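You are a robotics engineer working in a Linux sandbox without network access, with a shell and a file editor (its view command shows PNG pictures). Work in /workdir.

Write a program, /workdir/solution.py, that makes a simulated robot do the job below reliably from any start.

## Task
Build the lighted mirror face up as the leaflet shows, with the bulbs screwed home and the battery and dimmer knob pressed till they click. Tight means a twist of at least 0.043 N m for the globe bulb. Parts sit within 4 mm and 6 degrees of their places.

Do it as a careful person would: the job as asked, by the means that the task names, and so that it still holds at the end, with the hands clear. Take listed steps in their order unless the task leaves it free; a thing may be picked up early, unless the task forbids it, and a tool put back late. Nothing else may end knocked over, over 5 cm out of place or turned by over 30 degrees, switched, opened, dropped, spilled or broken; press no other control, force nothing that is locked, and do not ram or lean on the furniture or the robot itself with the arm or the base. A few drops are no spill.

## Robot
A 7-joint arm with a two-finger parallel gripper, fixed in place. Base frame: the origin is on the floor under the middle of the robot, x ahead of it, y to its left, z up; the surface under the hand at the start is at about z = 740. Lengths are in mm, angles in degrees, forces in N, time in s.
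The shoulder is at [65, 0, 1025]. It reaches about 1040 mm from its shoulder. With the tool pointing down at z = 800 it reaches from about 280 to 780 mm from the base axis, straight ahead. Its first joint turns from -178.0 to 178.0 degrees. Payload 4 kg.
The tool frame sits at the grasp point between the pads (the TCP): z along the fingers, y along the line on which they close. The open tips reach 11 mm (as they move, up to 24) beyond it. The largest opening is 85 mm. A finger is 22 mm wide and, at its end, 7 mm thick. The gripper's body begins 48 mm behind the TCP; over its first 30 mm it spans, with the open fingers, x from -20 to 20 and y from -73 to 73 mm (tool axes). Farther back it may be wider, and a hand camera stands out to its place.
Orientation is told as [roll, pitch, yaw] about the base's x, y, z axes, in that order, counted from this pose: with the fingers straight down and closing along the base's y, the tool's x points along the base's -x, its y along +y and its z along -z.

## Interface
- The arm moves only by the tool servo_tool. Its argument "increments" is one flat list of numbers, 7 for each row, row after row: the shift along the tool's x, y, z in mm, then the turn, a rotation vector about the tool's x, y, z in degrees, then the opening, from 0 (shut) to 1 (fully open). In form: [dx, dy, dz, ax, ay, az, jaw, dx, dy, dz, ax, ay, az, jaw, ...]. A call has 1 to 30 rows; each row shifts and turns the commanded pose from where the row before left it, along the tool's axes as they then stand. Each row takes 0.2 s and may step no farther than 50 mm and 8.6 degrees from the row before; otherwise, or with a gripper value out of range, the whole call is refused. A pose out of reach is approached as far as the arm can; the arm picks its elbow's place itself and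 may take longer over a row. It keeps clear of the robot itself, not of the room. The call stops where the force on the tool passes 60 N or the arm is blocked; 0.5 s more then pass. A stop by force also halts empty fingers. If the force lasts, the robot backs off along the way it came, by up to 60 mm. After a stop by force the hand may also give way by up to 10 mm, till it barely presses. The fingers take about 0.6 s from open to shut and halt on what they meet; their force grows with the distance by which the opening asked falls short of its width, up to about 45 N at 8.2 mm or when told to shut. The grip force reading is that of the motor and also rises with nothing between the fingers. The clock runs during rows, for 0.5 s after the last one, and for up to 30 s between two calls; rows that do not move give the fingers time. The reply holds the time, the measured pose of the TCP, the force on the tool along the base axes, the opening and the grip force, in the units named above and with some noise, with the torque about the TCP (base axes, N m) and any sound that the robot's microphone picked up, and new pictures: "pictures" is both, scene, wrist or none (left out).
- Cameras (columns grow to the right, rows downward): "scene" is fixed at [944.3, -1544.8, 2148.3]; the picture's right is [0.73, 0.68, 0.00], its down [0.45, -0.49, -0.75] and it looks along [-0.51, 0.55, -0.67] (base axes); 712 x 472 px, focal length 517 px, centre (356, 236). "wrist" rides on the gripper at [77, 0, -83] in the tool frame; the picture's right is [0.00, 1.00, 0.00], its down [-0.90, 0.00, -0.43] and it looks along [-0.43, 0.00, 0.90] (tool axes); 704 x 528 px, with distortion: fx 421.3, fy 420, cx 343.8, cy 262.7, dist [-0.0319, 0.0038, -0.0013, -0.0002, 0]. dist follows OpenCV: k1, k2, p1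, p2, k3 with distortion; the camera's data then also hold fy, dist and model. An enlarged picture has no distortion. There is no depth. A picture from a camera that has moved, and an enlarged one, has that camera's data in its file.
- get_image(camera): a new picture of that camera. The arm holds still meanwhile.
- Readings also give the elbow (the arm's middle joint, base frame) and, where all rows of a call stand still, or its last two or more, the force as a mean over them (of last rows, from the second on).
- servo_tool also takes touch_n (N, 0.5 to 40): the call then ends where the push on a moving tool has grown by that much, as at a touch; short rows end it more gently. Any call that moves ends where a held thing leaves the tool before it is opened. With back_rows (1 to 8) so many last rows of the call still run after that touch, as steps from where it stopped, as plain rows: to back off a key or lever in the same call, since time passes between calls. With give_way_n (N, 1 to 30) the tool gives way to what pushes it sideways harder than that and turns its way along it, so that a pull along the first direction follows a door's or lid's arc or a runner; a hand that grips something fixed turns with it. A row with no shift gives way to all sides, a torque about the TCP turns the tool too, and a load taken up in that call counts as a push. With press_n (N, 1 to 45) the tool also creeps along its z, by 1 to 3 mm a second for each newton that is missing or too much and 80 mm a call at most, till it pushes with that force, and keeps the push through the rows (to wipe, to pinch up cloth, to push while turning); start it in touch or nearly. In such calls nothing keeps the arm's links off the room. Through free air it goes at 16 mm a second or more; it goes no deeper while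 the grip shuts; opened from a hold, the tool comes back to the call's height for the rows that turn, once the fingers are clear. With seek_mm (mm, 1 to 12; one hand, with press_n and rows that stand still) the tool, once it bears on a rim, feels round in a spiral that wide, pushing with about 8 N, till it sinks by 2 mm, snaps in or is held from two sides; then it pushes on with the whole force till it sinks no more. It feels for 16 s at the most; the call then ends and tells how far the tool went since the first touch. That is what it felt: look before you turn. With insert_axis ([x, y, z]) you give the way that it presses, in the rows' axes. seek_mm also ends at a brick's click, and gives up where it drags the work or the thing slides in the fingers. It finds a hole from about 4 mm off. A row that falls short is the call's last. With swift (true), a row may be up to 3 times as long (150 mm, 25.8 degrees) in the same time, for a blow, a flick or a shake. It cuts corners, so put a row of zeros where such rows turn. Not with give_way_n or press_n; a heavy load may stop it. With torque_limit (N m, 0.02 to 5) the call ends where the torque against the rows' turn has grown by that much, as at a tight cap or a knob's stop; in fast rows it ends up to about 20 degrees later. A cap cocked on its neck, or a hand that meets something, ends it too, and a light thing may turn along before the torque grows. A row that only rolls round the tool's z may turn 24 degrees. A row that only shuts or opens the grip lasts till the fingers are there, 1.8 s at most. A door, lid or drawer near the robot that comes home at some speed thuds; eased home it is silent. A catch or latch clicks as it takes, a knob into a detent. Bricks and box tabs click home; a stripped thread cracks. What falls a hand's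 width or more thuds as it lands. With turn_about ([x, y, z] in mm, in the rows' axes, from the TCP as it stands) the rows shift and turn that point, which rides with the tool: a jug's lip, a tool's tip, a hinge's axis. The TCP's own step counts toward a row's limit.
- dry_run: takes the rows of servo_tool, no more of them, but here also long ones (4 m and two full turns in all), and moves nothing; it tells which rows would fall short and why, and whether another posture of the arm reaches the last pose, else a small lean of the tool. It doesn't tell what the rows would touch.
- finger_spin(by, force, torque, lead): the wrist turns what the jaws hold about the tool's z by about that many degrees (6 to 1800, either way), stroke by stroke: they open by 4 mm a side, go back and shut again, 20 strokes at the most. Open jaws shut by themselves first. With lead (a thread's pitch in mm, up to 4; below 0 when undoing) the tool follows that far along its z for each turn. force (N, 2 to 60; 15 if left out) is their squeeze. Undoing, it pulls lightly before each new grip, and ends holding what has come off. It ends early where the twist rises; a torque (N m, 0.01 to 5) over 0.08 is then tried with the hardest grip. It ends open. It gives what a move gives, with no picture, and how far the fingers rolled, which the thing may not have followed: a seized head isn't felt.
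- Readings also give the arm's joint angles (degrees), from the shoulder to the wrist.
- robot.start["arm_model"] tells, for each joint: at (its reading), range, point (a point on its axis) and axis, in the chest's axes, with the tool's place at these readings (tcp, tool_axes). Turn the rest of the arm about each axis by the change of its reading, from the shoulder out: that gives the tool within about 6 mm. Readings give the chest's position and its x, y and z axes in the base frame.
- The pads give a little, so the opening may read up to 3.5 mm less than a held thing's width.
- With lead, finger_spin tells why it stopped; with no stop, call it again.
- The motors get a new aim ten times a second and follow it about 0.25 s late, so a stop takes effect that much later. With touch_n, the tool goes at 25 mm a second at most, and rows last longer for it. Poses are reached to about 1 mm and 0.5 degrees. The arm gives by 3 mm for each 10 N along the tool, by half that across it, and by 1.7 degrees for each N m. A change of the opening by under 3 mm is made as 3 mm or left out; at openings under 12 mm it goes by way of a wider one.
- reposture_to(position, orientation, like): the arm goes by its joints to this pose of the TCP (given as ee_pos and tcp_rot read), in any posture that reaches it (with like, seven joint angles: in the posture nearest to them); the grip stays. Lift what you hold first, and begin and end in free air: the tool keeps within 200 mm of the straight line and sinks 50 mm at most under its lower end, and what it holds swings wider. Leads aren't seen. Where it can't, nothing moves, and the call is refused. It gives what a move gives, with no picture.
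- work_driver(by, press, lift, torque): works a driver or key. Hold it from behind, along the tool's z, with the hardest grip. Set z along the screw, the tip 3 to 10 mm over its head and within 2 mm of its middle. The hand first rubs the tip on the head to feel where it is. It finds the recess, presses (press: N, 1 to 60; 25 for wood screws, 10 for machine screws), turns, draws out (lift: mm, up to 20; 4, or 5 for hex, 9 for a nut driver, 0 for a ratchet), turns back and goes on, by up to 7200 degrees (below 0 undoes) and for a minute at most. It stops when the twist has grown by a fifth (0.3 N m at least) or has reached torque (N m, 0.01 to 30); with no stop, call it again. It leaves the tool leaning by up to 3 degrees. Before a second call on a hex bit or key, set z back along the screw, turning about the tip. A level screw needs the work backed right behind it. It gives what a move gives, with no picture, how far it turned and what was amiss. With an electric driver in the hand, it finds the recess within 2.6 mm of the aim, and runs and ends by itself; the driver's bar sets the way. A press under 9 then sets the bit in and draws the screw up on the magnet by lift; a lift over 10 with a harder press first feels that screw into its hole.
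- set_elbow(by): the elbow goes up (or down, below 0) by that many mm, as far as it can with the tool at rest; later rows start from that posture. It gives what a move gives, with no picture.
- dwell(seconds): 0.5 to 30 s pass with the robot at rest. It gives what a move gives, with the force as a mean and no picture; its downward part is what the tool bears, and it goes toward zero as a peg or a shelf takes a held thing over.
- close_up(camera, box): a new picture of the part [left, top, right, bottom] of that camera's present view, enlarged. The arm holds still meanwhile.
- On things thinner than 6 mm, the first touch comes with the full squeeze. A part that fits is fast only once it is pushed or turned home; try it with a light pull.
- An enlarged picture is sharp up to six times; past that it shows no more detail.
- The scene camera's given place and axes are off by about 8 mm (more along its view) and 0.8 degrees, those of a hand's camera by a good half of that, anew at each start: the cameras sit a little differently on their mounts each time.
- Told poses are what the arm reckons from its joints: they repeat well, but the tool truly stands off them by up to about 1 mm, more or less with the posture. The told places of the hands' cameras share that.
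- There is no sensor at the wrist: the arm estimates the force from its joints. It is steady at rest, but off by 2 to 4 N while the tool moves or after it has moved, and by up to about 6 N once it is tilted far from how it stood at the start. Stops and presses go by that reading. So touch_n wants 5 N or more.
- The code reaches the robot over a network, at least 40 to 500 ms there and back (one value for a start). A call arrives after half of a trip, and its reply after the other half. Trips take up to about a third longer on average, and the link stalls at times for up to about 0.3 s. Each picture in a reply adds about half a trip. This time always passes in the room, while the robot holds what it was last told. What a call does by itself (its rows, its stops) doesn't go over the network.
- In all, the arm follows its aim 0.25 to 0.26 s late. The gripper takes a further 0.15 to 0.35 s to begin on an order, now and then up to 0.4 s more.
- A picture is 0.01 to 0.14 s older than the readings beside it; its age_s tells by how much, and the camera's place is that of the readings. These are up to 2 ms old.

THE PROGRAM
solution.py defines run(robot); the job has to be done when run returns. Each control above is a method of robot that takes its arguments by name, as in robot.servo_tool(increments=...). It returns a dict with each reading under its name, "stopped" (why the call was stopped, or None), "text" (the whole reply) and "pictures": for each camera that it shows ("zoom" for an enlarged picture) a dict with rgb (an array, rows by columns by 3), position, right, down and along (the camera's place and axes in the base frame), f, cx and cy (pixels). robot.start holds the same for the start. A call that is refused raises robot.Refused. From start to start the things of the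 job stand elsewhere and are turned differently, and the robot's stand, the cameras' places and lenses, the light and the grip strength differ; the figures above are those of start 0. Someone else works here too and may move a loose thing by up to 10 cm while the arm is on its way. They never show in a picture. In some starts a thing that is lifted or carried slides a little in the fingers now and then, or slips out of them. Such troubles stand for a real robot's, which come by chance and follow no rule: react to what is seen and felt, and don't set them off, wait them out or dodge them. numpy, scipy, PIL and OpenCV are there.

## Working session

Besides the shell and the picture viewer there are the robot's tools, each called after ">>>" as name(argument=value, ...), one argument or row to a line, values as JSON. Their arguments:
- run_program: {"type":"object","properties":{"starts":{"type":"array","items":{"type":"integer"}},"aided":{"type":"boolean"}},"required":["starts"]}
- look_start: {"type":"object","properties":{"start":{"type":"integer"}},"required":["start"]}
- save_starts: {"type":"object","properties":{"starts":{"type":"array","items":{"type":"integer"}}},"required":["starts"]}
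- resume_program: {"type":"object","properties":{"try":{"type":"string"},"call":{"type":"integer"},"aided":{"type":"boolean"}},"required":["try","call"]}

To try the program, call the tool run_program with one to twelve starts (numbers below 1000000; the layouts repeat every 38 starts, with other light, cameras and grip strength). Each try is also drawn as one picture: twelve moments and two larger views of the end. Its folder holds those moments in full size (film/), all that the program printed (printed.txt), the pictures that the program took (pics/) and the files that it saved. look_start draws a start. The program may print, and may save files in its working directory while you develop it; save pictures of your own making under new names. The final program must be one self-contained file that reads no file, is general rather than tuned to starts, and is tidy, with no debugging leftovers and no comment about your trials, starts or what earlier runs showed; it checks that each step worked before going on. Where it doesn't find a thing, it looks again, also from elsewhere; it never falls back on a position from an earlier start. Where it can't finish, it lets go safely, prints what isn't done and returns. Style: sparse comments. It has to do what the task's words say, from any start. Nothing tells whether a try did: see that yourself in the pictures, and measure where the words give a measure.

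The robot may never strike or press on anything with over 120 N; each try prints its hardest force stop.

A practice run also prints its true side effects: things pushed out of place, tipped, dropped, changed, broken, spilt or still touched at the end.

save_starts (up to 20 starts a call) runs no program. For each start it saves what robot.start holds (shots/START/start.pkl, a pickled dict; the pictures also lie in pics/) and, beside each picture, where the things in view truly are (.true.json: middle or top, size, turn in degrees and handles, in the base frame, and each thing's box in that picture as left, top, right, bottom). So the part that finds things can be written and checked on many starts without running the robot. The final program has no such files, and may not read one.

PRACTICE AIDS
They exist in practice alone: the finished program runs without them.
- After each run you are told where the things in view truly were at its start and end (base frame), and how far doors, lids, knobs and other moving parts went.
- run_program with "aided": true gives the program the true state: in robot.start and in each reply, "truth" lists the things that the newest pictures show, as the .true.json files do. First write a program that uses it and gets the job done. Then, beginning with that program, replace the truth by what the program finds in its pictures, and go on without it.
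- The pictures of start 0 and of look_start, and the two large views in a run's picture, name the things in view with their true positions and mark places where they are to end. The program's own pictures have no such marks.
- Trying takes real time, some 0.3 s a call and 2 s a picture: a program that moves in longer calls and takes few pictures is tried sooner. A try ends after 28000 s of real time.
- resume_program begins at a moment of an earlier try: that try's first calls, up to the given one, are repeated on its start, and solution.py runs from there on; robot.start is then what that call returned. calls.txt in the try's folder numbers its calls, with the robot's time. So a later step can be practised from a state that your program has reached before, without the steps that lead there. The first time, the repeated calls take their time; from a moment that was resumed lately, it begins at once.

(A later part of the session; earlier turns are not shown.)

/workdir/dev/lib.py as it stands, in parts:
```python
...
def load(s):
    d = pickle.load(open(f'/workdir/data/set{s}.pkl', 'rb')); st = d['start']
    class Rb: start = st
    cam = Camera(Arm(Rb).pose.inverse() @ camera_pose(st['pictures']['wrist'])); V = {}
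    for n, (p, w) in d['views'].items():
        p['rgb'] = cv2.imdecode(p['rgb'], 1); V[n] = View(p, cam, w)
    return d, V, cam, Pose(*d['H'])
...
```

```bash
cd /workdir; cat src/g_handler.py; sed -n '/def steps/,$p' src/h_builder.py; cat src/z_run.py
```

```text
# ---------------------------------------------------------------- picking up and putting down

# Width between the pads, and how far the TCP stays behind the part's origin.
GRIPS = {BATTERY: (45, 17.5), RING: (35, 20), KNOB: (26, 20), BULB: (37.6, 9)}
STANDOFF, HOVER = 45, 28
CUP, CUP_HEIGHT = 22, 39.4


class Hold:
    """A way to hold a part: the tool's pose in the part's frame, with the pads closing along the part's y."""

    def __init__(self, width, height, lean, side, cost, level=0):
        R = hand(side, lean)
        self.tool, self.width, self.cost = Pose(level * Z - height * R[:, 2], R), width, cost


def holds(shape, leans, sides=(0, 180), ups=(0, 2.5)):
    width, height = GRIPS[shape]
    return [Hold(width, height + up, lean, side, lean / 6 + up / 2 + 2 * (shape is BULB and side == 0 and lean > 0))
            for lean in leans for side in sides for up in ups + (6,) * (shape is BULB)]


def any_holds(shape):
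    leans = {BULB: (0, 22, 45, 68, 90, 112), RING: (0, 12, 24, 36, 48, 58)}.get(shape, (0, 12, 24, 36))
    by_ends = [Hold(70, 12.5, 0, side, 4) for side in (90, 270) if shape is BATTERY]
    return holds(shape, leans) + by_ends


def askew_holds(leans):
    """Holds on a bulb's globe in which the pads don't close square to its axis."""
    ways = [(lean, side, abs(toward(lean)[1] * toward(side)[1])) for lean, side in product(leans, range(0, 360, 14))]
    return [Hold(GRIPS[BULB][0], height, lean, side, height / 3 + 12 * askew)
            for lean, side, askew in ways for height in (11, 17) if 0.1 < askew < 0.48]


def cap_holds():
    return [Hold(13.4, height, lean, side, 20, -37) for height, lean, side in product((15, 19), (68, 90), (0, 180))]


def spun(shape, pose):
    """The poses in which the part looks the same."""
    flips, spins = (0, 180) if shape is RING else (0,), range(0, 360, 180 if shape is BATTERY else 15)
    return [pose @ Pose(R=turn(flip * X) @ turn(spin * Z)) for flip in flips for spin in spins]


def strain(tool):
    """A cost for poses near the arm's limits."""
    return max(0, 18 - ease(tool)) / 3 + max(0, abs(roll(tool)) - 100) / 15 + angle(tool.R[:, 2], -Z) / 25


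def alike(a, b):
    return norm(a.p - b.p) < 12 and norm(turn_of(a.R.T @ b.R)) < 10


def reachable(*tools):
    return all(ease(tool) > 0 for tool in tools) and abs(roll(tools[0])) < 165


class Handler(Bench):
    def landings(self, shape, tool_in_part, width, goals, things):
        """The tool poses that bring the part to one of these goals, with their costs, the best first."""
        tools = [(pose @ tool_in_part, goal) for goal in goals for pose in spun(shape, goal)]
        tools = [(tool, goal) for tool, goal in tools
                 if tool.R[2, 2] < -0.3 and reachable(tool, tool.moved((HOVER + 10) * Z))]
        if not tools:
            return []
        gaps = self.gaps([tool.moved(4 * Z) for tool, _ in tools], width + 9, things)
        return sorted([(strain(tool) - min(gap, 16) / 3, tool, goal) for (tool, goal), gap in zip(tools, gaps) if gap > 1],
                      key=lambda landing: landing[0])

    def approaches(self, thing, hold, things):
        """The tool poses and openings from which the part can be taken this way, with their costs."""
        tools = [pose @ hold.tool for pose in spun(thing.shape, thing.pose)]
        tools = [tool for tool in tools
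                 if tool.R[2, 2] < -0.4 and reachable(tool, tool.back(STANDOFF), tool.moved(STANDOFF * Z))]
        found = []
        for spare in (15, 8) if tools else ():
            jaw = hold.width + spare
            lowest = np.minimum(self.gaps(tools, hold.width, things), self.gaps(tools, jaw, [*things, thing]))
            beside = np.min([self.gaps([tool.back(d).moved(4 * Z) for tool in tools], jaw, things) for d in (0, 14, 30)], 0)
            found += [(hold.cost + strain(tool) - min(gap, 7) - spare / 5, tool, jaw)
                      for tool, low, gap in zip(tools, lowest, beside) if low > 0.7 and gap > 1.5]
        return found

    def plans(self, thing, ways, goals, things=None):
        """Grasps that can bring the part to one of these goals: (cost, hold, tool pose, opening), the best first."""
        things, found = [t for t in things or self.things if t is not thing], []
        for hold in ways:
            approaches = self.approaches(thing, hold, things)
            landings = approaches and self.landings(thing.shape, hold.tool, hold.width, goals, things)
            found += [(cost + landings[0][0], hold, tool, jaw) for cost, tool, jaw in approaches if landings]
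        return sorted(found, key=lambda plan: plan[0])

    def way_out(self, thing, tool, width):
        """Shifts that raise the part, first drawing it from under the pane's edge if need be; None if it is caught."""
        load, others = Thing(thing.shape, tool.inverse() @ thing.pose), self.but(thing)

        def gap(a, b, things=others):
            return self.gaps([tool.moved(shift) for shift in np.linspace(a, b, 14)], width, things, load).min()

        overhead = gap(10 * Z, STANDOFF * Z, [self.pane])
        if overhead < 3:
            least = min(gap(4 * Z, 4 * Z), 2) - 1
            for distance, up, way in product((15, 30, 50, 80, 120), (4 * Z, 19 * Z), range(0, 360, 15)):
                out = up + distance * self.pane.pose.R @ toward(way)
                top = np.r_[out[:2], 70]
                if gap(out + 4 * Z, top) > 4 and min(gap(4 * Z, up), gap(up, out)) > least:
                    if reachable(tool.moved(out), tool.moved(top)):
                        return [up, out, top]
        return [STANDOFF * Z] if overhead > 0 else None

    def pick(self, thing, plans):
        """Take the part by the first of these plans that has a clear way in and out; tells whether one has."""
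        tried = []
        for _, hold, tool, jaw in plans:
            if len(tried) < 8 and not any(alike(tool, other) for other in tried + self.blocked):
                shifts = self.way_out(thing, tool, hold.width)
                path = shifts and self.route(tool.back(STANDOFF), [tool])
                if path:
                    self.arm.jaw = jaw
                    self.follow(*path)
                    self.grasp(thing, hold, tool)
                    say('way out', len(shifts))
                    self.carry(*[self.arm.pose.moved(shift) for shift in shifts], step=15 if len(shifts) == 1 else 5)
                    return True
                tried.append(tool)
                say('NO ROUTE', self.told(thing), tool.R[:, 2], roll(tool), ease(tool), shifts)
        return False

    def grasp(self, thing, hold, tool):
        view, planned = self.snap(), tool @ hold.tool.inverse()
        seen = Thing(thing.shape, planned)
        spin = {BATTERY: (0.5, 0.5, 2), BULB: (1, 1, 0.01)}.get(thing.shape, (0.3, 0.3, 0.01))
        score = fit(seen, [view], (2, 2, 0.7), spin, self.but(thing), reach=3)
        say('pick', self.told(seen), score, 'moved', seen.pose.p - planned.p, 'lean', angle(hold.tool.R[:, 2], -Z), 'jaw', self.arm.jaw, 'roll', roll(tool), 'ease', ease(tool))
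        if score < 0.45 or norm(seen.pose.p - planned.p) > 4:
            self.inspect(thing)
            raise Trouble(f'the {thing.shape.name} has moved')
        tool = seen.pose @ hold.tool
        self.follow(tool.back(28))
        self.arm.move(tool, step=5, touch_n=8)
        if norm(self.arm.pose.p - tool.p) > 3:
            self.blocked.append(tool)
            self.back_off()
            self.inspect(thing)
            raise Trouble(f'the fingers were stopped on their way to the {thing.shape.name}')
        self.held = Thing(thing.shape, self.arm.pose.inverse() @ seen.pose)
        self.held.pose.p[1] = 0
        self.forget(thing)
        self.arm.grip(hold.width - 6.5)
        say('gripped', self.arm.width, self.held.pose.p)
        if abs(self.arm.width - hold.width) > 3:
            self.release()
            raise Trouble(f'the {thing.shape.name} was not gripped')

    def carry(self, *path, **options):
        self.follow(*path, **options)
        if not self.arm.holding:
            raise Trouble(f'the {self.held.shape.name} slipped out')

    def back_off(self, distance=STANDOFF):
        self.arm.move(self.arm.pose.back(distance), step=15)

    def release(self, spare=10):
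        """Let go; returns the part at the pose in which it was left."""
        thing, self.held = Thing(self.held.shape, self.arm.pose @ self.held.pose), None
        if self.gaps([self.arm.pose], self.arm.width, self.things) < 2:
            self.arm.move(self.arm.pose.moved(3 * Z))
        self.arm.grip(self.arm.width + spare)
        self.back_off()
        return thing

    def see_held(self, view):
        """Measure how the part sits between the pads; returns it in the base frame."""
        shape, expected = self.held.shape, view.tool @ self.held.pose
        slides = grid(10, 1)[:, (0, 2, 1)] @ view.tool.R.T
        slide = slides[(scan(Thing(shape, expected), [view], slides) - 0.01 * norm(slides)).argmax()]
        stayed, slid = Thing(shape, expected), Thing(shape, expected.moved(slide))
        loose = 2 if shape is BULB else 0.5
        scores = (fit(stayed, [view], (0.7, 0.5, 0.7), (loose, 1.5, 0.5), reach=1.5),
                  fit(slid, [view], (3, 0.5, 3), (loose, 6, 0.5), reach=3) - 0.08)
        best = (stayed, slid)[np.argmax(scores)]
        say('in hand', self.told(best), np.array(scores), 'change', view.tool.local(best.pose.p) - self.held.pose.p, turn_of(expected.R.T @ best.pose.R))
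        if max(scores) > 0.35:
            self.held.pose = view.tool.inverse() @ best.pose
        return Thing(shape, view.tool @ self.held.pose)

    def bring(self, goals, height):
        """Carry the part to `height` over the handiest of these goals; returns that goal, spun to suit the hand."""
        for _, tool, goal in self.can_land(goals)[:12]:
            hover = tool.moved(height * Z)
            lookouts = [self.aimed(goal.p - 12 * Z, tool.R, distance, 0.35) for distance in (175, 205)]
            lookouts = [pose for pose in lookouts
                        if ease(pose) > 0 and self.gaps([pose], self.arm.width, self.things, self.held) > 15]
            first = [*lookouts, hover.moved(20 * Z)][0]
            path = self.route(first, [hover, tool])
            if path:
                self.carry(*path)
                return tool @ self.held.pose
        raise Trouble(f'no way to put the {self.held.shape.name} in its place')

    def insert(self, host, seats, depth):
        """Lower the held part into one of these seats on `host`, which it enters `depth` mm before it rests."""
        def above(height):
            return (host.pose @ seat).moved(height * Z) @ self.held.pose.inverse()

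        for _ in range(3):
            seat = host.pose.inverse() @ self.bring([host.pose @ seat for seat in seats], depth + HOVER)
            views = [self.snap()]
            self.track(host, views, self.see_held(views[0]))
            if not self.arm.reaches([above(depth + HOVER), above(0)]):
                say('REPLAN')
                continue
            self.carry(above(depth + HOVER))
            views.append(self.snap())
            if not self.track(host, views, self.see_held(views[1])):
                self.refind(host)
                continue
            self.carry(above(depth + 14), step=10)
            short = np.clip(5 - self.gaps([above(0)], self.arm.width, self.things)[0], 0, depth / 3)
            around = [1.5 * toward(bearing(self.arm.pose.R[:, 0]) + a) for a in (180, 0, 120, 300, 240, 60)]
            for offset in (0 * Z, *around, 0 * Z):
                self.carry(above(depth + 5).moved(offset), step=5)
                self.arm.move(above(short - 1).moved(offset), step=3, touch_n=7)
                say('lowered' if not offset.any() else 'PROBED', (self.arm.pose.p - above(0).p), bool(self.arm.reply['stopped']), self.arm.reply['wrist_force'])
                if self.arm.pose.p[2] < above(short + depth / 4).p[2]:
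                    break
            if self.arm.holding and self.arm.pose.p[2] > above(depth / 2).p[2]:
                self.arm.stay(10, press_n=9, seek_mm=3, insert_axis=(-Z @ self.arm.pose.R).tolist())
                say('SOUGHT', (self.arm.pose.p - above(0).p), self.arm.reply['stopped'])
            off = self.arm.pose.p - above(0).p
            if self.arm.holding and off[2] < depth / 2 and norm(off[:2]) < 3.5:
                return
            self.carry(self.arm.pose.moved(HOVER * Z), step=10)
        raise Trouble(f'the {self.held.shape.name} did not go in')

    def cups(self, bulb):
        """Tool poses that set the fingertips on a bulb's globe, with the directions in which they can then slide it."""
        out, leans = bearing(bulb.pose.p - SHOULDER), [(0, 0), (10, 0), *product((20, 30, 40), (0, 40, -40, 52, -52))]
        for heading, (lean, swivel) in product(bearing(self.tray.pose.R[:, 0]) + np.arange(0, 360, 5), leans):
            tool = Pose(bulb.pose.p, hand(heading, lean, out + swivel)).back(CUP_HEIGHT)
            if abs(tool.R[2, 1]) < 0.4 and reachable(tool) and self.gaps([tool], CUP, self.but(bulb)) > 2.5:
                for side, skew in product((0, 180), (0, 24, -24)):
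                    yield lean / 2 + abs(skew) + strain(tool), tool, toward(bearing(tool.R[:, 1]) + side + skew)

    def drags(self, bulb):
        """Ways to slide a bulb to where it can be taken: (tool pose, shift), the best first."""
        others, found = self.but(bulb), []
        least = [min(bulb.gap(thing), 2) - 1.5 for thing in others]
        for cost, tool, along in self.cups(bulb):
            for shift in np.outer(range(10, 160, 10), along):
                moved, poses = Thing(BULB, bulb.pose.moved(shift)), [tool.moved(shift), tool.moved(shift).back(STANDOFF)]
                blocked = any(moved.gap(thing) < gap for thing, gap in zip(others, least))
                if blocked or not reachable(*poses) or self.gaps(poses, CUP, others).min() < 2.5:
                    break
                room = min(thing.distance(moved.pose.p + 25 * Z) for thing in others if thing.shape is not BOARD)
                found.append((cost + norm(shift) / 8 - min(room, 60), tool, shift))
        for ways in (any_holds(BULB), askew_holds((20, 35, 50, 68, 90))):
            useless = []
            for _, tool, shift in sorted(found, key=lambda drag: drag[0]):
                if all(norm(shift - other) > 9 for other in useless):
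                    if self.plans(Thing(BULB, bulb.pose.moved(shift)), ways, self.free_spots(BULB), others):
                        yield tool, shift
                    else:
                        useless.append(shift)

    def drag(self, bulb):
        for tool, shift in islice(self.drags(bulb), 6):
            path = self.route(tool.back(STANDOFF), [tool, tool.moved(shift)])
            if path:
                say('drag', shift @ self.frame.R, angle(tool.R[:, 2], -Z))
                self.arm.jaw = CUP
                self.follow(*path)
                self.follow(tool.back(8), step=15)
                self.arm.move(tool.back(-3), step=2, touch_n=5)
                pressing = self.arm.pose.back(-2)
                say('cupped', tool.local(self.arm.pose.p), self.arm.reply['stopped'], self.arm.reply['wrist_force'])
                self.arm.move(pressing, pressing.moved(shift), step=4, touch_n=18)
                say('dragged', tool.moved(shift).local(self.arm.pose.p), self.arm.reply['stopped'], self.arm.reply['wrist_force'])
                bulb.pose = bulb.pose.moved((self.arm.pose.p - tool.p) * (1, 1, 0))
                self.arm.move(self.arm.pose.back(6), step=2)
                self.back_off()
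                self.inspect(bulb)
                return bulb

    def free_holes(self):
        seats = [Pose(np.add(hole, 22 * Z)) for hole in TRAY_HOLES]
        return [seat for seat in seats if all(t.distance(self.tray.pose(seat.p[None])) > 24 for t in self.loose)]

    def free_spots(self, shape, anyhow=False):
        """Resting poses on open stretches of the mat; a bulb's globe faces the robot unless any way will do."""
        spots = self.frame([(u, v, 25) for u in range(190, 400, 20) for v in range(-140, -60, 20)])
        room = np.min([t.distance(spots) for t in [self.tray, *self.loose]], 0)
        spots = spots[np.argsort(norm(spots - SHOULDER) / 40 - np.minimum(room, 70))[:3]]
        if shape is not BULB:
            return [Pose(spot - 11 * Z, self.frame.R) for spot in spots]
        ways = product(range(0, 360, 45), (68, 98)) if anyhow else product((-40, 0, 40), [68])
        return [Pose(spot, turn((bearing(SHOULDER - spot) + way) * Z) @ turn(tilt * Y))
                for way, tilt in ways for spot in spots]

    def can_land(self, goals):
        return self.landings(self.held.shape, self.held.pose.inverse(), self.arm.width, goals, self.things)

    def set_down(self, goals):
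        goal = self.bring(goals, HOVER)
        self.see_held(self.snap())
        tool = goal @ self.held.pose.inverse()
        self.carry(tool.moved(8 * Z), step=20)
        self.arm.move(tool.moved(-1.5 * Z), step=3, touch_n=5)

    def lay_down(self):
        spots = self.free_spots(self.held.shape)
        self.set_down(spots if self.can_land(spots) else self.free_spots(self.held.shape, anyhow=True))
        return self.leave()

    def stand_in_tray(self):
        self.insert(self.tray, self.free_holes(), 13)
        return self.leave()

    def leave(self):
        thing = self.release()
        self.things.append(thing)
        self.loose.append(thing)
        self.inspect(thing)
        return thing
    def steps(self):
        yield 'finding the kit', self.explore
        yield 'the battery', self.install, Seat(BATTERY, POCKET, -10, 2, 8, (0, 12))
        yield 'the pane', self.fit_pane
        sockets = sorted(SOCKETS, key=lambda s: -norm(self.housing.pose((*s, 0)) - SHOULDER))
        rings = [Seat(RING, socket, 10, 10, 29, (0, 12, 24)) for socket in sockets]
        for i, ring in enumerate(rings):
            yield f'ring {i + 1}', self.install, ring
        for i, ring in enumerate(rings):
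            yield f'bulb {i + 1}', self.fit_bulb, Seat(BULB, sockets[i], GLOBE_HOME, 52.5, 57.5, (0, 15, 28)), ring
        yield 'the knob', self.install, Seat(KNOB, SHAFT, 11, 13, 20, (0, 12, 24))

    def withdraw(self):
        if self.held and self.arm.holding:
            self.persist(self.recover)
        if self.held and self.arm.holding:
            self.arm.move(self.arm.pose.moved(-300 * Z), step=5, touch_n=6)
            self.release()
        self.arm.move(self.arm.pose.back(40), self.arm.pose.back(40).moved(60 * Z), step=20)


def run(robot):
    builder = Builder(robot)
    for name, *step in builder.steps():
        say('=====', name, builder.arm.reply['clock'])
        trouble = builder.persist(*step)
        if trouble:
            print(f'Not done: {name} and all that follows it in the leaflet ({trouble}).')
            break
    else:
        print('The mirror is built.')
    builder.withdraw()
```

```bash
cd /workdir; ls runs | tail -30; for d in runs/053*; do echo $d; head -30 $d/log.txt; done; cat /tmp/v130.py; cat dev/debug.py; cat dev/scene.py; nproc
```

```text
046_start202
046_start203
046_start204
046_start205
046_start207
046_start208
047_start208
048_start208
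049_start202
049_start203
049_start204
049_start205
049_start207
049_start209
050_start209
051_start209
052_start126
052_start127
052_start128
052_start129
052_start130
052_start131
052_start132
052_start133
052_start134
052_start135
052_start136
052_start137
053_start128
053_start132
runs/053_start128
[0] ===== finding the kit
[18] housing [363.83 518.49 787.33] -45.43
[30] calibrated 0.73 [364.31 515.38 785.97] [2.97 1.21 1.66] [-0.2  -0.11  0.33]
[34] DRY 1 [-85.1, -33.0, -156.1, 77.6, -20.6, 47.9, 16.8] [22.9, 229.0, 1376.2] would fall short: row 3 (row 3: the arm would meet the robot's body; short by 56.0 mm and 0.0 degrees; another posture of the arm reaches the last pose)
[37] DRY 4 [-85.1, -33.0, -156.1, 77.6, -20.6, 47.9, 16.8] [22.9, 229.0, 1376.2] would fall short: row 3, 4 (row 3: the arm would meet the robot's body; short by 39.0 mm and 0.0 degrees; another posture of the arm reaches the last pose)
[45] DRY 1 [-91.9, -22.9, -168.0, 86.3, -7.4, 58.2, 9.1] [47.0, 166.0, 1412.0] would fall short: row 2, 3, 4 (row 2: the arm would meet the robot's body; short by 55.0 mm and 6.0 degrees; another posture of the arm reaches the last pose)
[48] DRY 4 [-91.9, -22.9, -168.0, 86.3, -7.4, 58.2, 9.1] [47.0, 166.0, 1412.0] would fall short: row 1, 2, 3, 4 (row 1: the arm would meet the robot's body; short by 32.0 mm and 1.0 degrees; another posture of the arm reaches the last pose)
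[63] tray 0.55 [254.73  36.27  21.4 ] [-0.1   0.07  0.28]
[63] leaflet 0.86 [-31.1  146.28   3.98] [-0.61 -1.98 -0.83]
[63] pane 0.72 [-294.35  -26.69   33.54] [-0.65 -0.13  0.54]
[63]    level battery [247.73 412.6  754.75] 0.18 123.06 123.26 341
[63] found battery@[  -8 -155   15] t0/0 err[-0.3 -0.4  0.8] yaw-0.3
[63] found bulb@[268 150  20] t63/68 err[-1.  -1.4 -0.3] bulb@[ 236 -125   25] t74/68 err[-1.4 -0.4  1.2] bulb@[255   1  42] t1/0 err[-1.2 -0.6 -0.7] bulb@[255  72  44] t1/0 err[-0.2  0.2  0.5] bulb@[369 -18  25] t73/68 err[-1.2 -1.5  0.7] bulb@[186   1  43] t0/0 err[-0.5 -1.1 -0. ]
[63]    level ring [379.81 298.77 753.16] 2.96 98.42 96.48 378
[63]    level ring [463.68 180.03 753.92] 1.1 84.6 84.8 325
[63]    level ring [697.71 316.75 753.04] 6.7 95.03 84.99 250
[63]    level ring [549.84 170.71 752.99] 2.36 78.58 72.68 307
[63]    level ring [342.39 357.   753.31] 0.63 89.67 87.72 420
[63]    level ring [513.93 270.26 753.11] 0.99 84.5 83.4 421
[63]    level ring [165.1  479.7  750.21] 13.67 27.66 18.83 244
[63]    level ring [164.93 479.69 749.98] 12.8 29.09 18.81 240
[63] found ring@[375 100  13] t0/0 err[-1.7 -0.8 -0.3] ring@[ 310 -163   14] t0/0 err[-1.3 -0.1  0.8] ring@[ 166 -140   13] t0/0 err[-1.3 -0.4  0.1] ring@[ 377 -107   13] t0/0 err[-1.2 -0.5 -0. ] ring@[  98 -126   13] t0/0 err[-0.6  0.   0.4] ring@[280 -64  13] t0/0 err[-1.1  0.1  0. ]
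[63]    level knob [165.55 483.64 753.78] 5.28 63.83 61.09 225
[63]    level knob [216.05 630.65 749.12] 0.08 0.0 0.0 0
[63]    level knob [164.41 580.47 749.2 ] 0.08 0.0 0.0 0
[63] found knob@[-116 -165   13] t0
[63] ===== the battery
[66] pick battery@[  -7 -155   14] t0/0 err[-0.1 -0.4  0.2] yaw-0.6 0.93 moved [ 0.18  0.   -0.59] lean 0.0 jaw 60 roll -29.83 ease 80.9
[69] gripped 45.2 [-0.33  0.   17.83]
[69] way out 1
runs/053_start132
[0] ===== finding the kit
[3] housing [471.32 472.62 789.68] -44.8
[4] DRY 1 [170.3, -9.9, 120.7, 108.9, 14.5, 42.0, -11.4] [129.0, 2.8, 1440.1] would fall short: row 2, 3, 4 (row 2: joint 1 at its end (1 is at the shoulder); short by 14.0 mm and 8.0 degrees; another posture of the arm reaches the last pose)
[7] DRY 4 [170.3, -9.9, 120.7, 108.9, 14.5, 42.0, -11.4] [129.0, 2.8, 1440.1] would fall short: row 2, 3, 4 (row 2: joint 1 at its end (1 is at the shoulder); short by 24.0 mm and 14.0 degrees; another posture of the arm reaches the last pose)
[16] REACH ['out of reach, approached as far as the arm can: row 15 (row 15: joint 1 at its end (1 is at the shoulder); short by 7.0 mm and 1.0 degrees)']
[16] TROUBLE a pose was out of reach [175.3, -45.5, 90.5, 115.3, 80.3, 56.4, 10.4] [356.0, -11.8, 1324.0]
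[17] REACH ['out of reach, approached as far as the arm can: row 1']
[17] ELBOW [175.4, -41.6, 94.5, 115.3, 77.6, 51.4, 11.7] [334.9, -10.0, 1343.9] None clock: 14.6 ee_pos: [389.5, 404.4, 971.6] tcp_rot: [32.1, 5.7, -50.2] wrist_force: [-0.5, -1.0, -1.6] moment: [0.21, -0.11, 0.08] grip_width: 85.1 gri
[21] housing [471.68 472.58 789.86] -44.81
[22] DRY 1 [157.4, -25.8, 90.7, 109.4, 43.0, 51.4, -38.4] [228.2, -56.9, 1407.1] would fall short: row 2, 3, 4 (row 2: joint 1 at its end (1 is at the shoulder); short by 14.0 mm and 7.0 degrees; another posture of the arm reaches the last pose)
[25] DRY 4 [157.4, -25.8, 90.7, 109.4, 43.0, 51.4, -38.4] [228.2, -56.9, 1407.1] would fall short: row 2, 3, 4 (row 2: joint 1 at its end (1 is at the shoulder); short by 25.0 mm and 15.0 degrees; another posture of the arm reaches the last pose)
[33] DRY 12 [157.4, -25.8, 90.7, 109.4, 43.0, 51.4, -38.4] [228.2, -56.9, 1407.1] would fall short: row 4 (row 4: joint 1 at its end (1 is at the shoulder); short by 11.0 mm and 1.0 degrees; another posture of the arm reaches the last pose)
[37] DRY 1 [175.3, -38.3, 101.7, 118.0, 81.7, 42.1, -50.5] [315.9, -8.1, 1358.9] would fall short: row 1, 2, 3 (row 1: joint 1 at its end (1 is at the shoulder); short by 31.0 mm and 17.0 degrees; another posture of the arm reaches the last pose)
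[40] DRY 4 [175.3, -38.3, 101.7, 118.0, 81.7, 42.1, -50.5] [315.9, -8.1, 1358.9] would fall short: row 1, 2, 3, 4 (row 1: joint 1 at its end (1 is at the shoulder); short by 33.0 mm and 3.0 degrees; another posture of the arm reaches the last pose)
[48] DRY 12 [175.3, -38.3, 101.7, 118.0, 81.7, 42.1, -50.5] [315.9, -8.1, 1358.9] would fall short: row 3, 4 (row 3: joint 1 at its end (1 is at the shoulder); short by 14.0 mm and 15.0 degrees; another posture of the arm reaches the last pose)
[55] calibrated 0.81 [471.87 470.99 782.78] [-0.9   1.96  7.03] [0.12 0.24 0.32]
[55] TROUBLE the camera could not be calibrated [175.4, -30.9, 111.4, 112.4, 59.5, 36.2, -133.5] [270.9, -3.1, 1389.0]
[56] REACH ['out of reach, approached as far as the arm can: row 1']
[56] ELBOW [175.4, -30.9, 111.3, 112.4, 59.5, 36.2, -133.4] [272.1, -2.9, 1389.1] None clock: 37.6 ee_pos: [420.7, 384.3, 967.5] tcp_rot: [-30.2, 2.7, 143.1] wrist_force: [-1.1, -0.3, 0.4] moment: [-0.07, -0.1, 0.0] grip_width: 85.1 grip
[60] housing [472.11 470.83 783.03] -45.15
[61] DRY 1 [162.0, -40.1, 80.5, 107.5, 59.0, 66.1, -51.3] [317.1, -72.0, 1351.0] would fall short: row 2, 3, 4 (row 2: joint 1 at its end (1 is at the shoulder); short by 16.0 mm and 10.0 degrees; another posture of the arm reaches the last pose)
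[64] DRY 4 [162.0, -40.1, 80.5, 107.5, 59.0, 66.1, -51.3] [317.1, -72.0, 1351.0] would fall short: row 2, 3, 4 (row 2: joint 1 at its end (1 is at the shoulder); short by 27.0 mm and 17.0 degrees; another posture of the arm reaches the last pose)
[72] DRY 12 [162.0, -40.1, 80.5, 107.5, 59.0, 66.1, -51.3] [317.1, -72.0, 1351.0] would fall short: row 4 (row 4: joint 1 at its end (1 is at the shoulder); short by 14.0 mm and 2.0 degrees; another posture of the arm reaches the last pose)
[76] DRY 1 [174.8, -45.9, 94.7, 118.7, 87.5, 51.7, -53.9] [358.1, -15.0, 1321.7] would fall short: row 1, 2, 3 (row 1: joint 1 at its end (1 is at the shoulder); short by 31.0 mm and 17.0 degrees; another posture of the arm reaches the last pose)
[79] DRY 4 [174.8, -45.9, 94.7, 118.7, 87.5, 51.7, -53.9] [358.1, -15.0, 1321.7] would fall short: row 1, 2, 3, 4 (row 1: joint 1 at its end (1 is at the shoulder); short by 30.0 mm and 3.0 degrees; another posture of the arm reaches the last pose)
[87] DRY 12 [174.8, -45.9, 94.7, 118.7, 87.5, 51.7, -53.9] [358.1, -15.0, 1321.7] would fall short: row 3, 4 (row 3: joint 1 at its end (1 is at the shoulder); short by 12.0 mm and 13.0 degrees; another posture of the arm reaches the last pose)
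[94] calibrated 0.8 [470.83 469.73 786.  ] [-1.4   2.68  3.53] [-0.02  0.35  0.19]
[94] TROUBLE the camera could not be calibrated [172.0, -39.8, 100.0, 113.3, 71.6, 46.0, -142.6] [324.2, -24.0, 1351.9]
[95] REACH ['out of reach, approached as far as the arm can: row 1']
[95] ELBOW [175.4, -31.5, 111.7, 113.3, 61.4, 35.4, -135.0] [274.9, -3.1, 1386.8] None clock: 61.5 ee_pos: [421.2, 382.5, 961.0] tcp_rot: [-30.3, 2.5, 143.0] wrist_force: [-0.4, -2.2, 0.0] moment: [0.29, -0.02, -0.02] grip_width: 85.1 gr
exec(open('/workdir/dev/scene.py').read())
b=scene(16)
b.pane.pose=b.housing.pose.moved(3*Z)
for t in b.things: print(b.told(t), np.round(t.pose.p))
bulb=min(b.stock(BULB),key=lambda t:norm(t.pose.p[:2]-(614,579)))
b.loose=[bulb]; b.things=[t for t in b.things if t.shape not in KIT or t is bulb]
for s in SOCKETS[:]:
    if s!=(105,-68): b.things.append(Thing(BULB,b.housing.pose@Pose((*s,44))))
spot=bulb.pose.p; out=bearing(spot-SHOULDER); around=disc(spot+8*Z,16)
from collections import Counter
for dz in (0,):
  c=Counter()
  for distance,swivel,lean in product((210,260,330),(0,-50,50),(15,28,40,52,2)):
    middle=b.aimed(spot,hand(out+swivel,lean,out),distance); pair=[middle.moved(s*0.21*distance*middle.R[:,1]) for s in (1,-1)]
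    sight=np.concatenate([np.linspace(around,p(b.camera.mount.p),24)[2:] for p in pair])
    hid=[(t.shape.name,round(t.distance(sight).min())) for t in b.things if t is not bulb and t.distance(sight).min()<3]
    print(distance,swivel,lean,[round(ease(p)) for p in pair],np.round(b.gaps(pair,85,b.things)),hid)

import pickle, sys, time, traceback
np.set_printoptions(suppress=True, precision=2, linewidth=200)
LOG = open('log.txt', 'w'); CALLS = []; TRUTH = []; RESUME = None
def say(*a):
    print(f'[{len(CALLS)}]', *[round(float(x), 2) if isinstance(x, (float, np.floating)) else x for x in a], file=LOG, flush=True)
class Recorder:
    def __init__(s, robot):
        s.robot, s.start, s.Refused, s.old = robot, robot.start, robot.Refused, []
        if RESUME: s.start, s.old = pickle.load(open(f'/workdir/runs/{RESUME[0]}/calls.pkl', 'rb')); s.old = s.old[:RESUME[1]]
    def live(s, name, k):
        if len(CALLS) >= len(s.old): return getattr(s.robot, name)(**k)
        n, _, o, who = s.old[len(CALLS)]; assert n == name, (len(CALLS), n, name, who)
        if o is None: raise s.Refused()
        return {**o, 'pictures': {n: {**p, 'rgb': cv2.imdecode(p['rgb'], 1)} for n, p in o['pictures'].items()}}
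    def __getattr__(s, name):
        def call(**k):
            who = [f.name for f in traceback.extract_stack()[:-1]][-5:]
            try: o = s.live(name, k)
            except s.Refused as e:
                CALLS.append((name, k, None, who)); say('REFUSED', name, e); raise
            c = dict(o); c['pictures'] = {n: {**p, 'rgb': cv2.imencode('.png', p['rgb'])[1]} for n, p in o.get('pictures', {}).items()}
            if name != 'get_image': c.pop('truth', None)
            elif 'truth' in o: TRUTH[:] = o['truth']
            CALLS.append((name, k, c, who))
            if o.get('stopped') and 'as much as' not in o['stopped'] and 'twist' not in o['stopped']: say('STOPPED', o['stopped'])
            if 'heard' in o['text']: say('HEARD', [l for l in o['text'].split('\n') if 'heard' in l])
            if 'out of reach' in o['text'] and name != 'dry_run': say('REACH', [l for l in o['text'].split('\n') if 'out of reach' in l])
            return o
        return call
_run = run
def run(robot):
    t = time.time()
    try: _run(Recorder(robot))
    finally:
        say('real time', time.time() - t, 'cpu', time.process_time())
        pickle.dump((dict(robot.start), CALLS), open('calls.pkl', 'wb'))
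def _told(self, th):
    key = {'battery': 'pack'}.get(th.shape.name, th.shape.name); c = th.pose((0, 0, {'bulb': -8, 'pane': -1.5}.get(th.shape.name, 0)))
    where = f"{th.shape.name}@{np.round(self.frame.local(th.pose.p)).astype(int)} t{angle(th.pose.R[:, 2], Z):.0f}"
    t = min([t for t in TRUTH if t['name'].endswith(key)], key=lambda t: norm(c - t['centre']), default=None)
    if t is None or norm(c - t['centre']) > 30: return where
    return where + f"/{t['tilt']} err{np.round(c - t['centre'], 1)}" + (f" yaw{wrap(2 * (bearing(th.pose.R[:, 0]) - t['yaw'])) / 2:.1f}" if key in ('pack', 'pane') else '')
Bench.told = _told
"""offline Builders from stored scenes: data/scenes/N.pkl = dict(things=[(name,p,R)], cam, start)"""
__name__='x'; exec(open('/workdir/dev/grab.py').read())
import os
Bench.told=lambda s,t:f"{t.shape.name}@{np.round(s.frame.local(t.pose.p)).astype(int)} t{angle(t.pose.R[:, 2], Z):.0f}"
def store(run):
    def hook(ns):
        def f(s,*a,**k):
            c=s.camera; os.makedirs('/workdir/data/scenes',exist_ok=True)
            pickle.dump(dict(things=[(t.shape.name,t.pose.p.copy(),t.pose.R.copy()) for t in s.things],cam=(c.mount.p,c.mount.R,c.correction.p,c.correction.R)),open(f"/workdir/data/scenes/{run.split('start')[1]}.pkl",'wb')); raise SystemExit
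        ns['Builder'].install=f
    replay(run,hook)
def scene(n):
    d=pickle.load(open(f'/workdir/data/scenes/{n}.pkl','rb')); th=[Thing(globals()[t[0].upper()],Pose(t[1],t[2])) for t in d['things']]
    b=Builder.__new__(Builder); b.things=th; b.housing=th[0]; b.table=th[0].pose.p[2]-46; b.tray=th[1]; b.frame=Pose(th[0].pose.p-46*Z,th[0].pose.R)
    b.loose=[t for t in th if t.shape in KIT]; b.pane=[t for t in th if t.shape is PANE][0]; b.built=[]; b.held=None; b.dropped=False; b.blocked=[]
    b.tray.pose=Pose((*b.tray.pose.p[:2],b.table+21),turn(bearing(b.tray.pose.R[:,0])*Z)); b.things[2].pose=b.tray.pose; b.pane.pose=Pose((*b.pane.pose.p[:2],b.table+33),turn(bearing(b.pane.pose.R[:,0])*Z))
    c=d['cam']; b.camera=Camera(Pose(c[0],c[1])); b.camera.correction=Pose(c[2],c[3])
    return b
2
```

```bash
cd /workdir; cat > /tmp/j.py <<'E'
import pickle,sys,glob
import numpy as np
np.set_printoptions(suppress=True,precision=1,linewidth=200)
for r in ('053_start128','053_start132'):
    st,c=pickle.load(open(f'runs/{r}/calls.pkl','rb'))
    print(r,st['ee_pos'],st['tcp_rot'],st['joint angles']); 
    if r.endswith('128'): print(st['arm_model'])
    for i,(n,k,o,w) in enumerate(c[:32]):
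        if n=='servo_tool': print(i,len(k['increments'])//7,o['ee_pos'],o['tcp_rot'],o['joint angles'])
E
python /tmp/j.py; sed -n '/def persist/,/def steps/p;/def recover/,/^$/p' src/h_builder.py; sed -n '/def hand/,/^$/p;/def heading_and_tilt/,/^$/p' src/a_geometry.py; ls runs/052_start130 runs/052_start130/pics | head -30; tail -30 runs/052_start130/calls.txt
```

```text
053_start128 [458.6, 35.6, 1068.7] [0.0, 0.0, 0.0] [-43.6, 41.2, -93.9, 86.5, 41.3, 95.2, 132.9]
{'at': [-43.6, 41.23, -93.91, 86.49, 41.33, 95.16, 132.94], 'range': [[-175.0, 175.0], [-126.0, 126.0], [-175.0, 175.0], [2.0, 145.0], [-175.0, 175.0], [-117.0, 117.0], [-175.0, 175.0]], 'point': [[60.0, 0.0, -128.4], [56.3, -3.9, 0.0], [152.3, -104.1, 158.2], [249.0, -196.8, 320.6], [386.7, -42.0, 343.8], [458.5, 35.3, 353.4], [458.5, 35.6, 186.0]], 'axis': [[0.0, 0.0, 1.0], [0.6897, 0.7241, 0.0], [-0.4773, 0.4546, -0.752], [-0.5904, 0.468, 0.6576], [-0.6789, -0.7285, -0.091], [-0.7316, 0.6818, -0.0001], [-0.0008, -0.0007, 1.0]], 'slides': [False, False, False, False, False, False, False], 'tcp': [458.6, 35.7, 43.9], 'tool_axes': [[-1.0, 0.0007, -0.0008], [0.0007, 1.0, 0.0007], [0.0008, 0.0007, -1.0]]}
1 24 [318.9, 169.6, 1032.8] [0.3, 25.1, -146.9] [-110.6, 17.2, -149.8, 126.8, 16.1, 44.0, -14.6]
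4 1 [338.0, 152.4, 1033.5] [-0.4, 25.1, -151.0] [-111.1, 16.8, -145.5, 125.9, 15.8, 43.6, -13.4]
7 6 [245.1, 279.6, 1033.1] [0.3, 24.9, -123.8] [-95.5, 12.0, -153.1, 124.0, 9.0, 42.0, -6.1]
10 10 [371.9, -0.7, 1032.5] [-0.4, 24.8, 179.9] [-126.4, 19.8, -138.1, 126.1, 24.0, 46.2, -23.8]
13 10 [545.9, 251.3, 1031.6] [0.5, 24.8, -152.5] [-125.2, -21.4, -137.6, 93.2, -24.4, 47.8, 22.7]
16 8 [389.1, 456.1, 1034.2] [-0.2, 25.2, -125.8] [-105.5, -21.5, -146.6, 90.6, -21.1, 47.6, 19.7]
19 12 [328.4, 494.9, 987.8] [11.9, 2.1, -40.3] [-102.1, -31.3, -148.6, 80.0, -19.7, 61.5, 95.2]
22 9 [308.8, 435.6, 955.4] [13.5, 32.7, -96.3] [-97.1, -16.4, -147.5, 120.5, -50.5, 15.4, 71.2]
25 9 [375.9, 524.9, 971.6] [0.2, 0.0, -150.5] [-104.9, -52.1, -128.2, 50.2, -38.2, 91.1, -8.5]
28 9 [345.4, 450.4, 979.8] [-19.7, 1.7, 154.5] [-82.9, -35.4, -111.2, 95.5, -48.6, 58.4, -40.8]
31 15 [133.5, 642.5, 998.7] [0.2, 25.1, -96.6] [-85.1, -33.0, -156.1, 77.6, -20.6, 47.9, 16.8]
053_start132 [458.6, -28.7, 1068.8] [0.0, 0.0, -0.2] [123.1, -43.8, 79.5, 89.6, 43.3, 97.6, 139.3]
1 18 [389.0, 327.9, 1033.4] [0.1, 24.6, -135.3] [170.3, -9.9, 120.7, 108.9, 14.5, 42.0, -11.4]
15 15 [389.7, 404.7, 971.8] [32.1, 5.8, -50.1] [175.3, -45.5, 90.5, 115.3, 80.3, 56.4, 10.4]
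17 3 [389.2, 404.4, 1001.5] [32.0, 5.7, -50.2] [173.3, -40.2, 90.3, 112.2, 72.4, 54.3, 16.6]
19 12 [390.1, 327.9, 1033.1] [-0.2, 25.0, -135.3] [157.4, -25.8, 90.7, 109.4, 43.0, 51.4, -38.4]
    def recover(self):
        """After a mishap: raise the hand, put down what it holds, and look for what it has lost."""
        self.arm.move(self.arm.pose.moved(30 * Z), step=15)
        if self.held and self.arm.holding:
            holes = [self.tray.pose @ hole for hole in self.free_holes() if self.held.shape is BULB]
            self.stand_in_tray() if self.can_land(holes) else self.lay_down()
        elif self.held:
            lost, self.held, self.dropped = self.held, None, True
            self.arm.jaw = 85
            self.search(lost.shape, self.arm.pose(lost.pose.p), 2)

    def persist(self, step, *arguments):
        """Do a step, trying again after each mishap; returns what kept it from being done, or None."""
        trouble = None
        for _ in range(8):
            try:
                if trouble:
                    self.recover()
                return step(*arguments)
            except (Trouble, self.robot.Refused, IndexError, ValueError) as mishap:
                say('TROUBLE', step.__name__, repr(mishap), '' if isinstance(mishap, Trouble) else traceback.format_exc())
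                trouble = mishap
        return trouble

    def steps(self):
def hand(heading, lean=0, way=0):
    """Tool axes with the camera on the side `heading` and the fingers leaning toward `way`."""
    return turn(lean * np.cross(toward(way), Z)) @ turn(heading * Z) @ np.diag([1, -1, -1])

def heading_and_tilt(R):
    tilt = swing(-Z, R[:, 2])
    return bearing(turn(-tilt) @ R[:, 0]), tilt

runs/052_start130:
calls.txt
film
film.png
pics
printed.txt
solution.py

runs/052_start130/pics:
000_scene.json
000_scene.png
000_wrist.json
000_wrist.png
004_wrist.json
004_wrist.png
007_wrist.json
007_wrist.png
010_wrist.json
010_wrist.png
014_wrist.json
014_wrist.png
018_wrist.json
018_wrist.png
021_wrist.json
021_wrist.png
025_wrist.json
025_wrist.png
029_wrist.json
029_wrist.png
032_wrist.json
578 1217.0 s get_image
579 1218.5 s servo_tool
580 1218.6 s dry_run
581 1219.3 s servo_tool
582 1219.4 s get_image
583 1220.9 s servo_tool
584 1221.0 s dry_run
585 1221.7 s servo_tool
586 1221.8 s get_image
587 1223.3 s servo_tool
588 1223.4 s dry_run
589 1224.3 s servo_tool
590 1224.4 s get_image
591 1225.9 s servo_tool
592 1226.0 s dry_run
593 1226.7 s servo_tool
594 1226.8 s get_image
595 1228.2 s servo_tool
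596 1228.3 s dry_run
597 1229.2 s servo_tool
598 1229.3 s get_image
599 1230.8 s servo_tool
600 1230.9 s dry_run
601 1231.7 s servo_tool
602 1231.7 s get_image
603 1233.2 s servo_tool
604 1233.3 s dry_run
605 1234.0 s servo_tool
606 1234.1 s get_image
607 1236.2 s servo_tool
```

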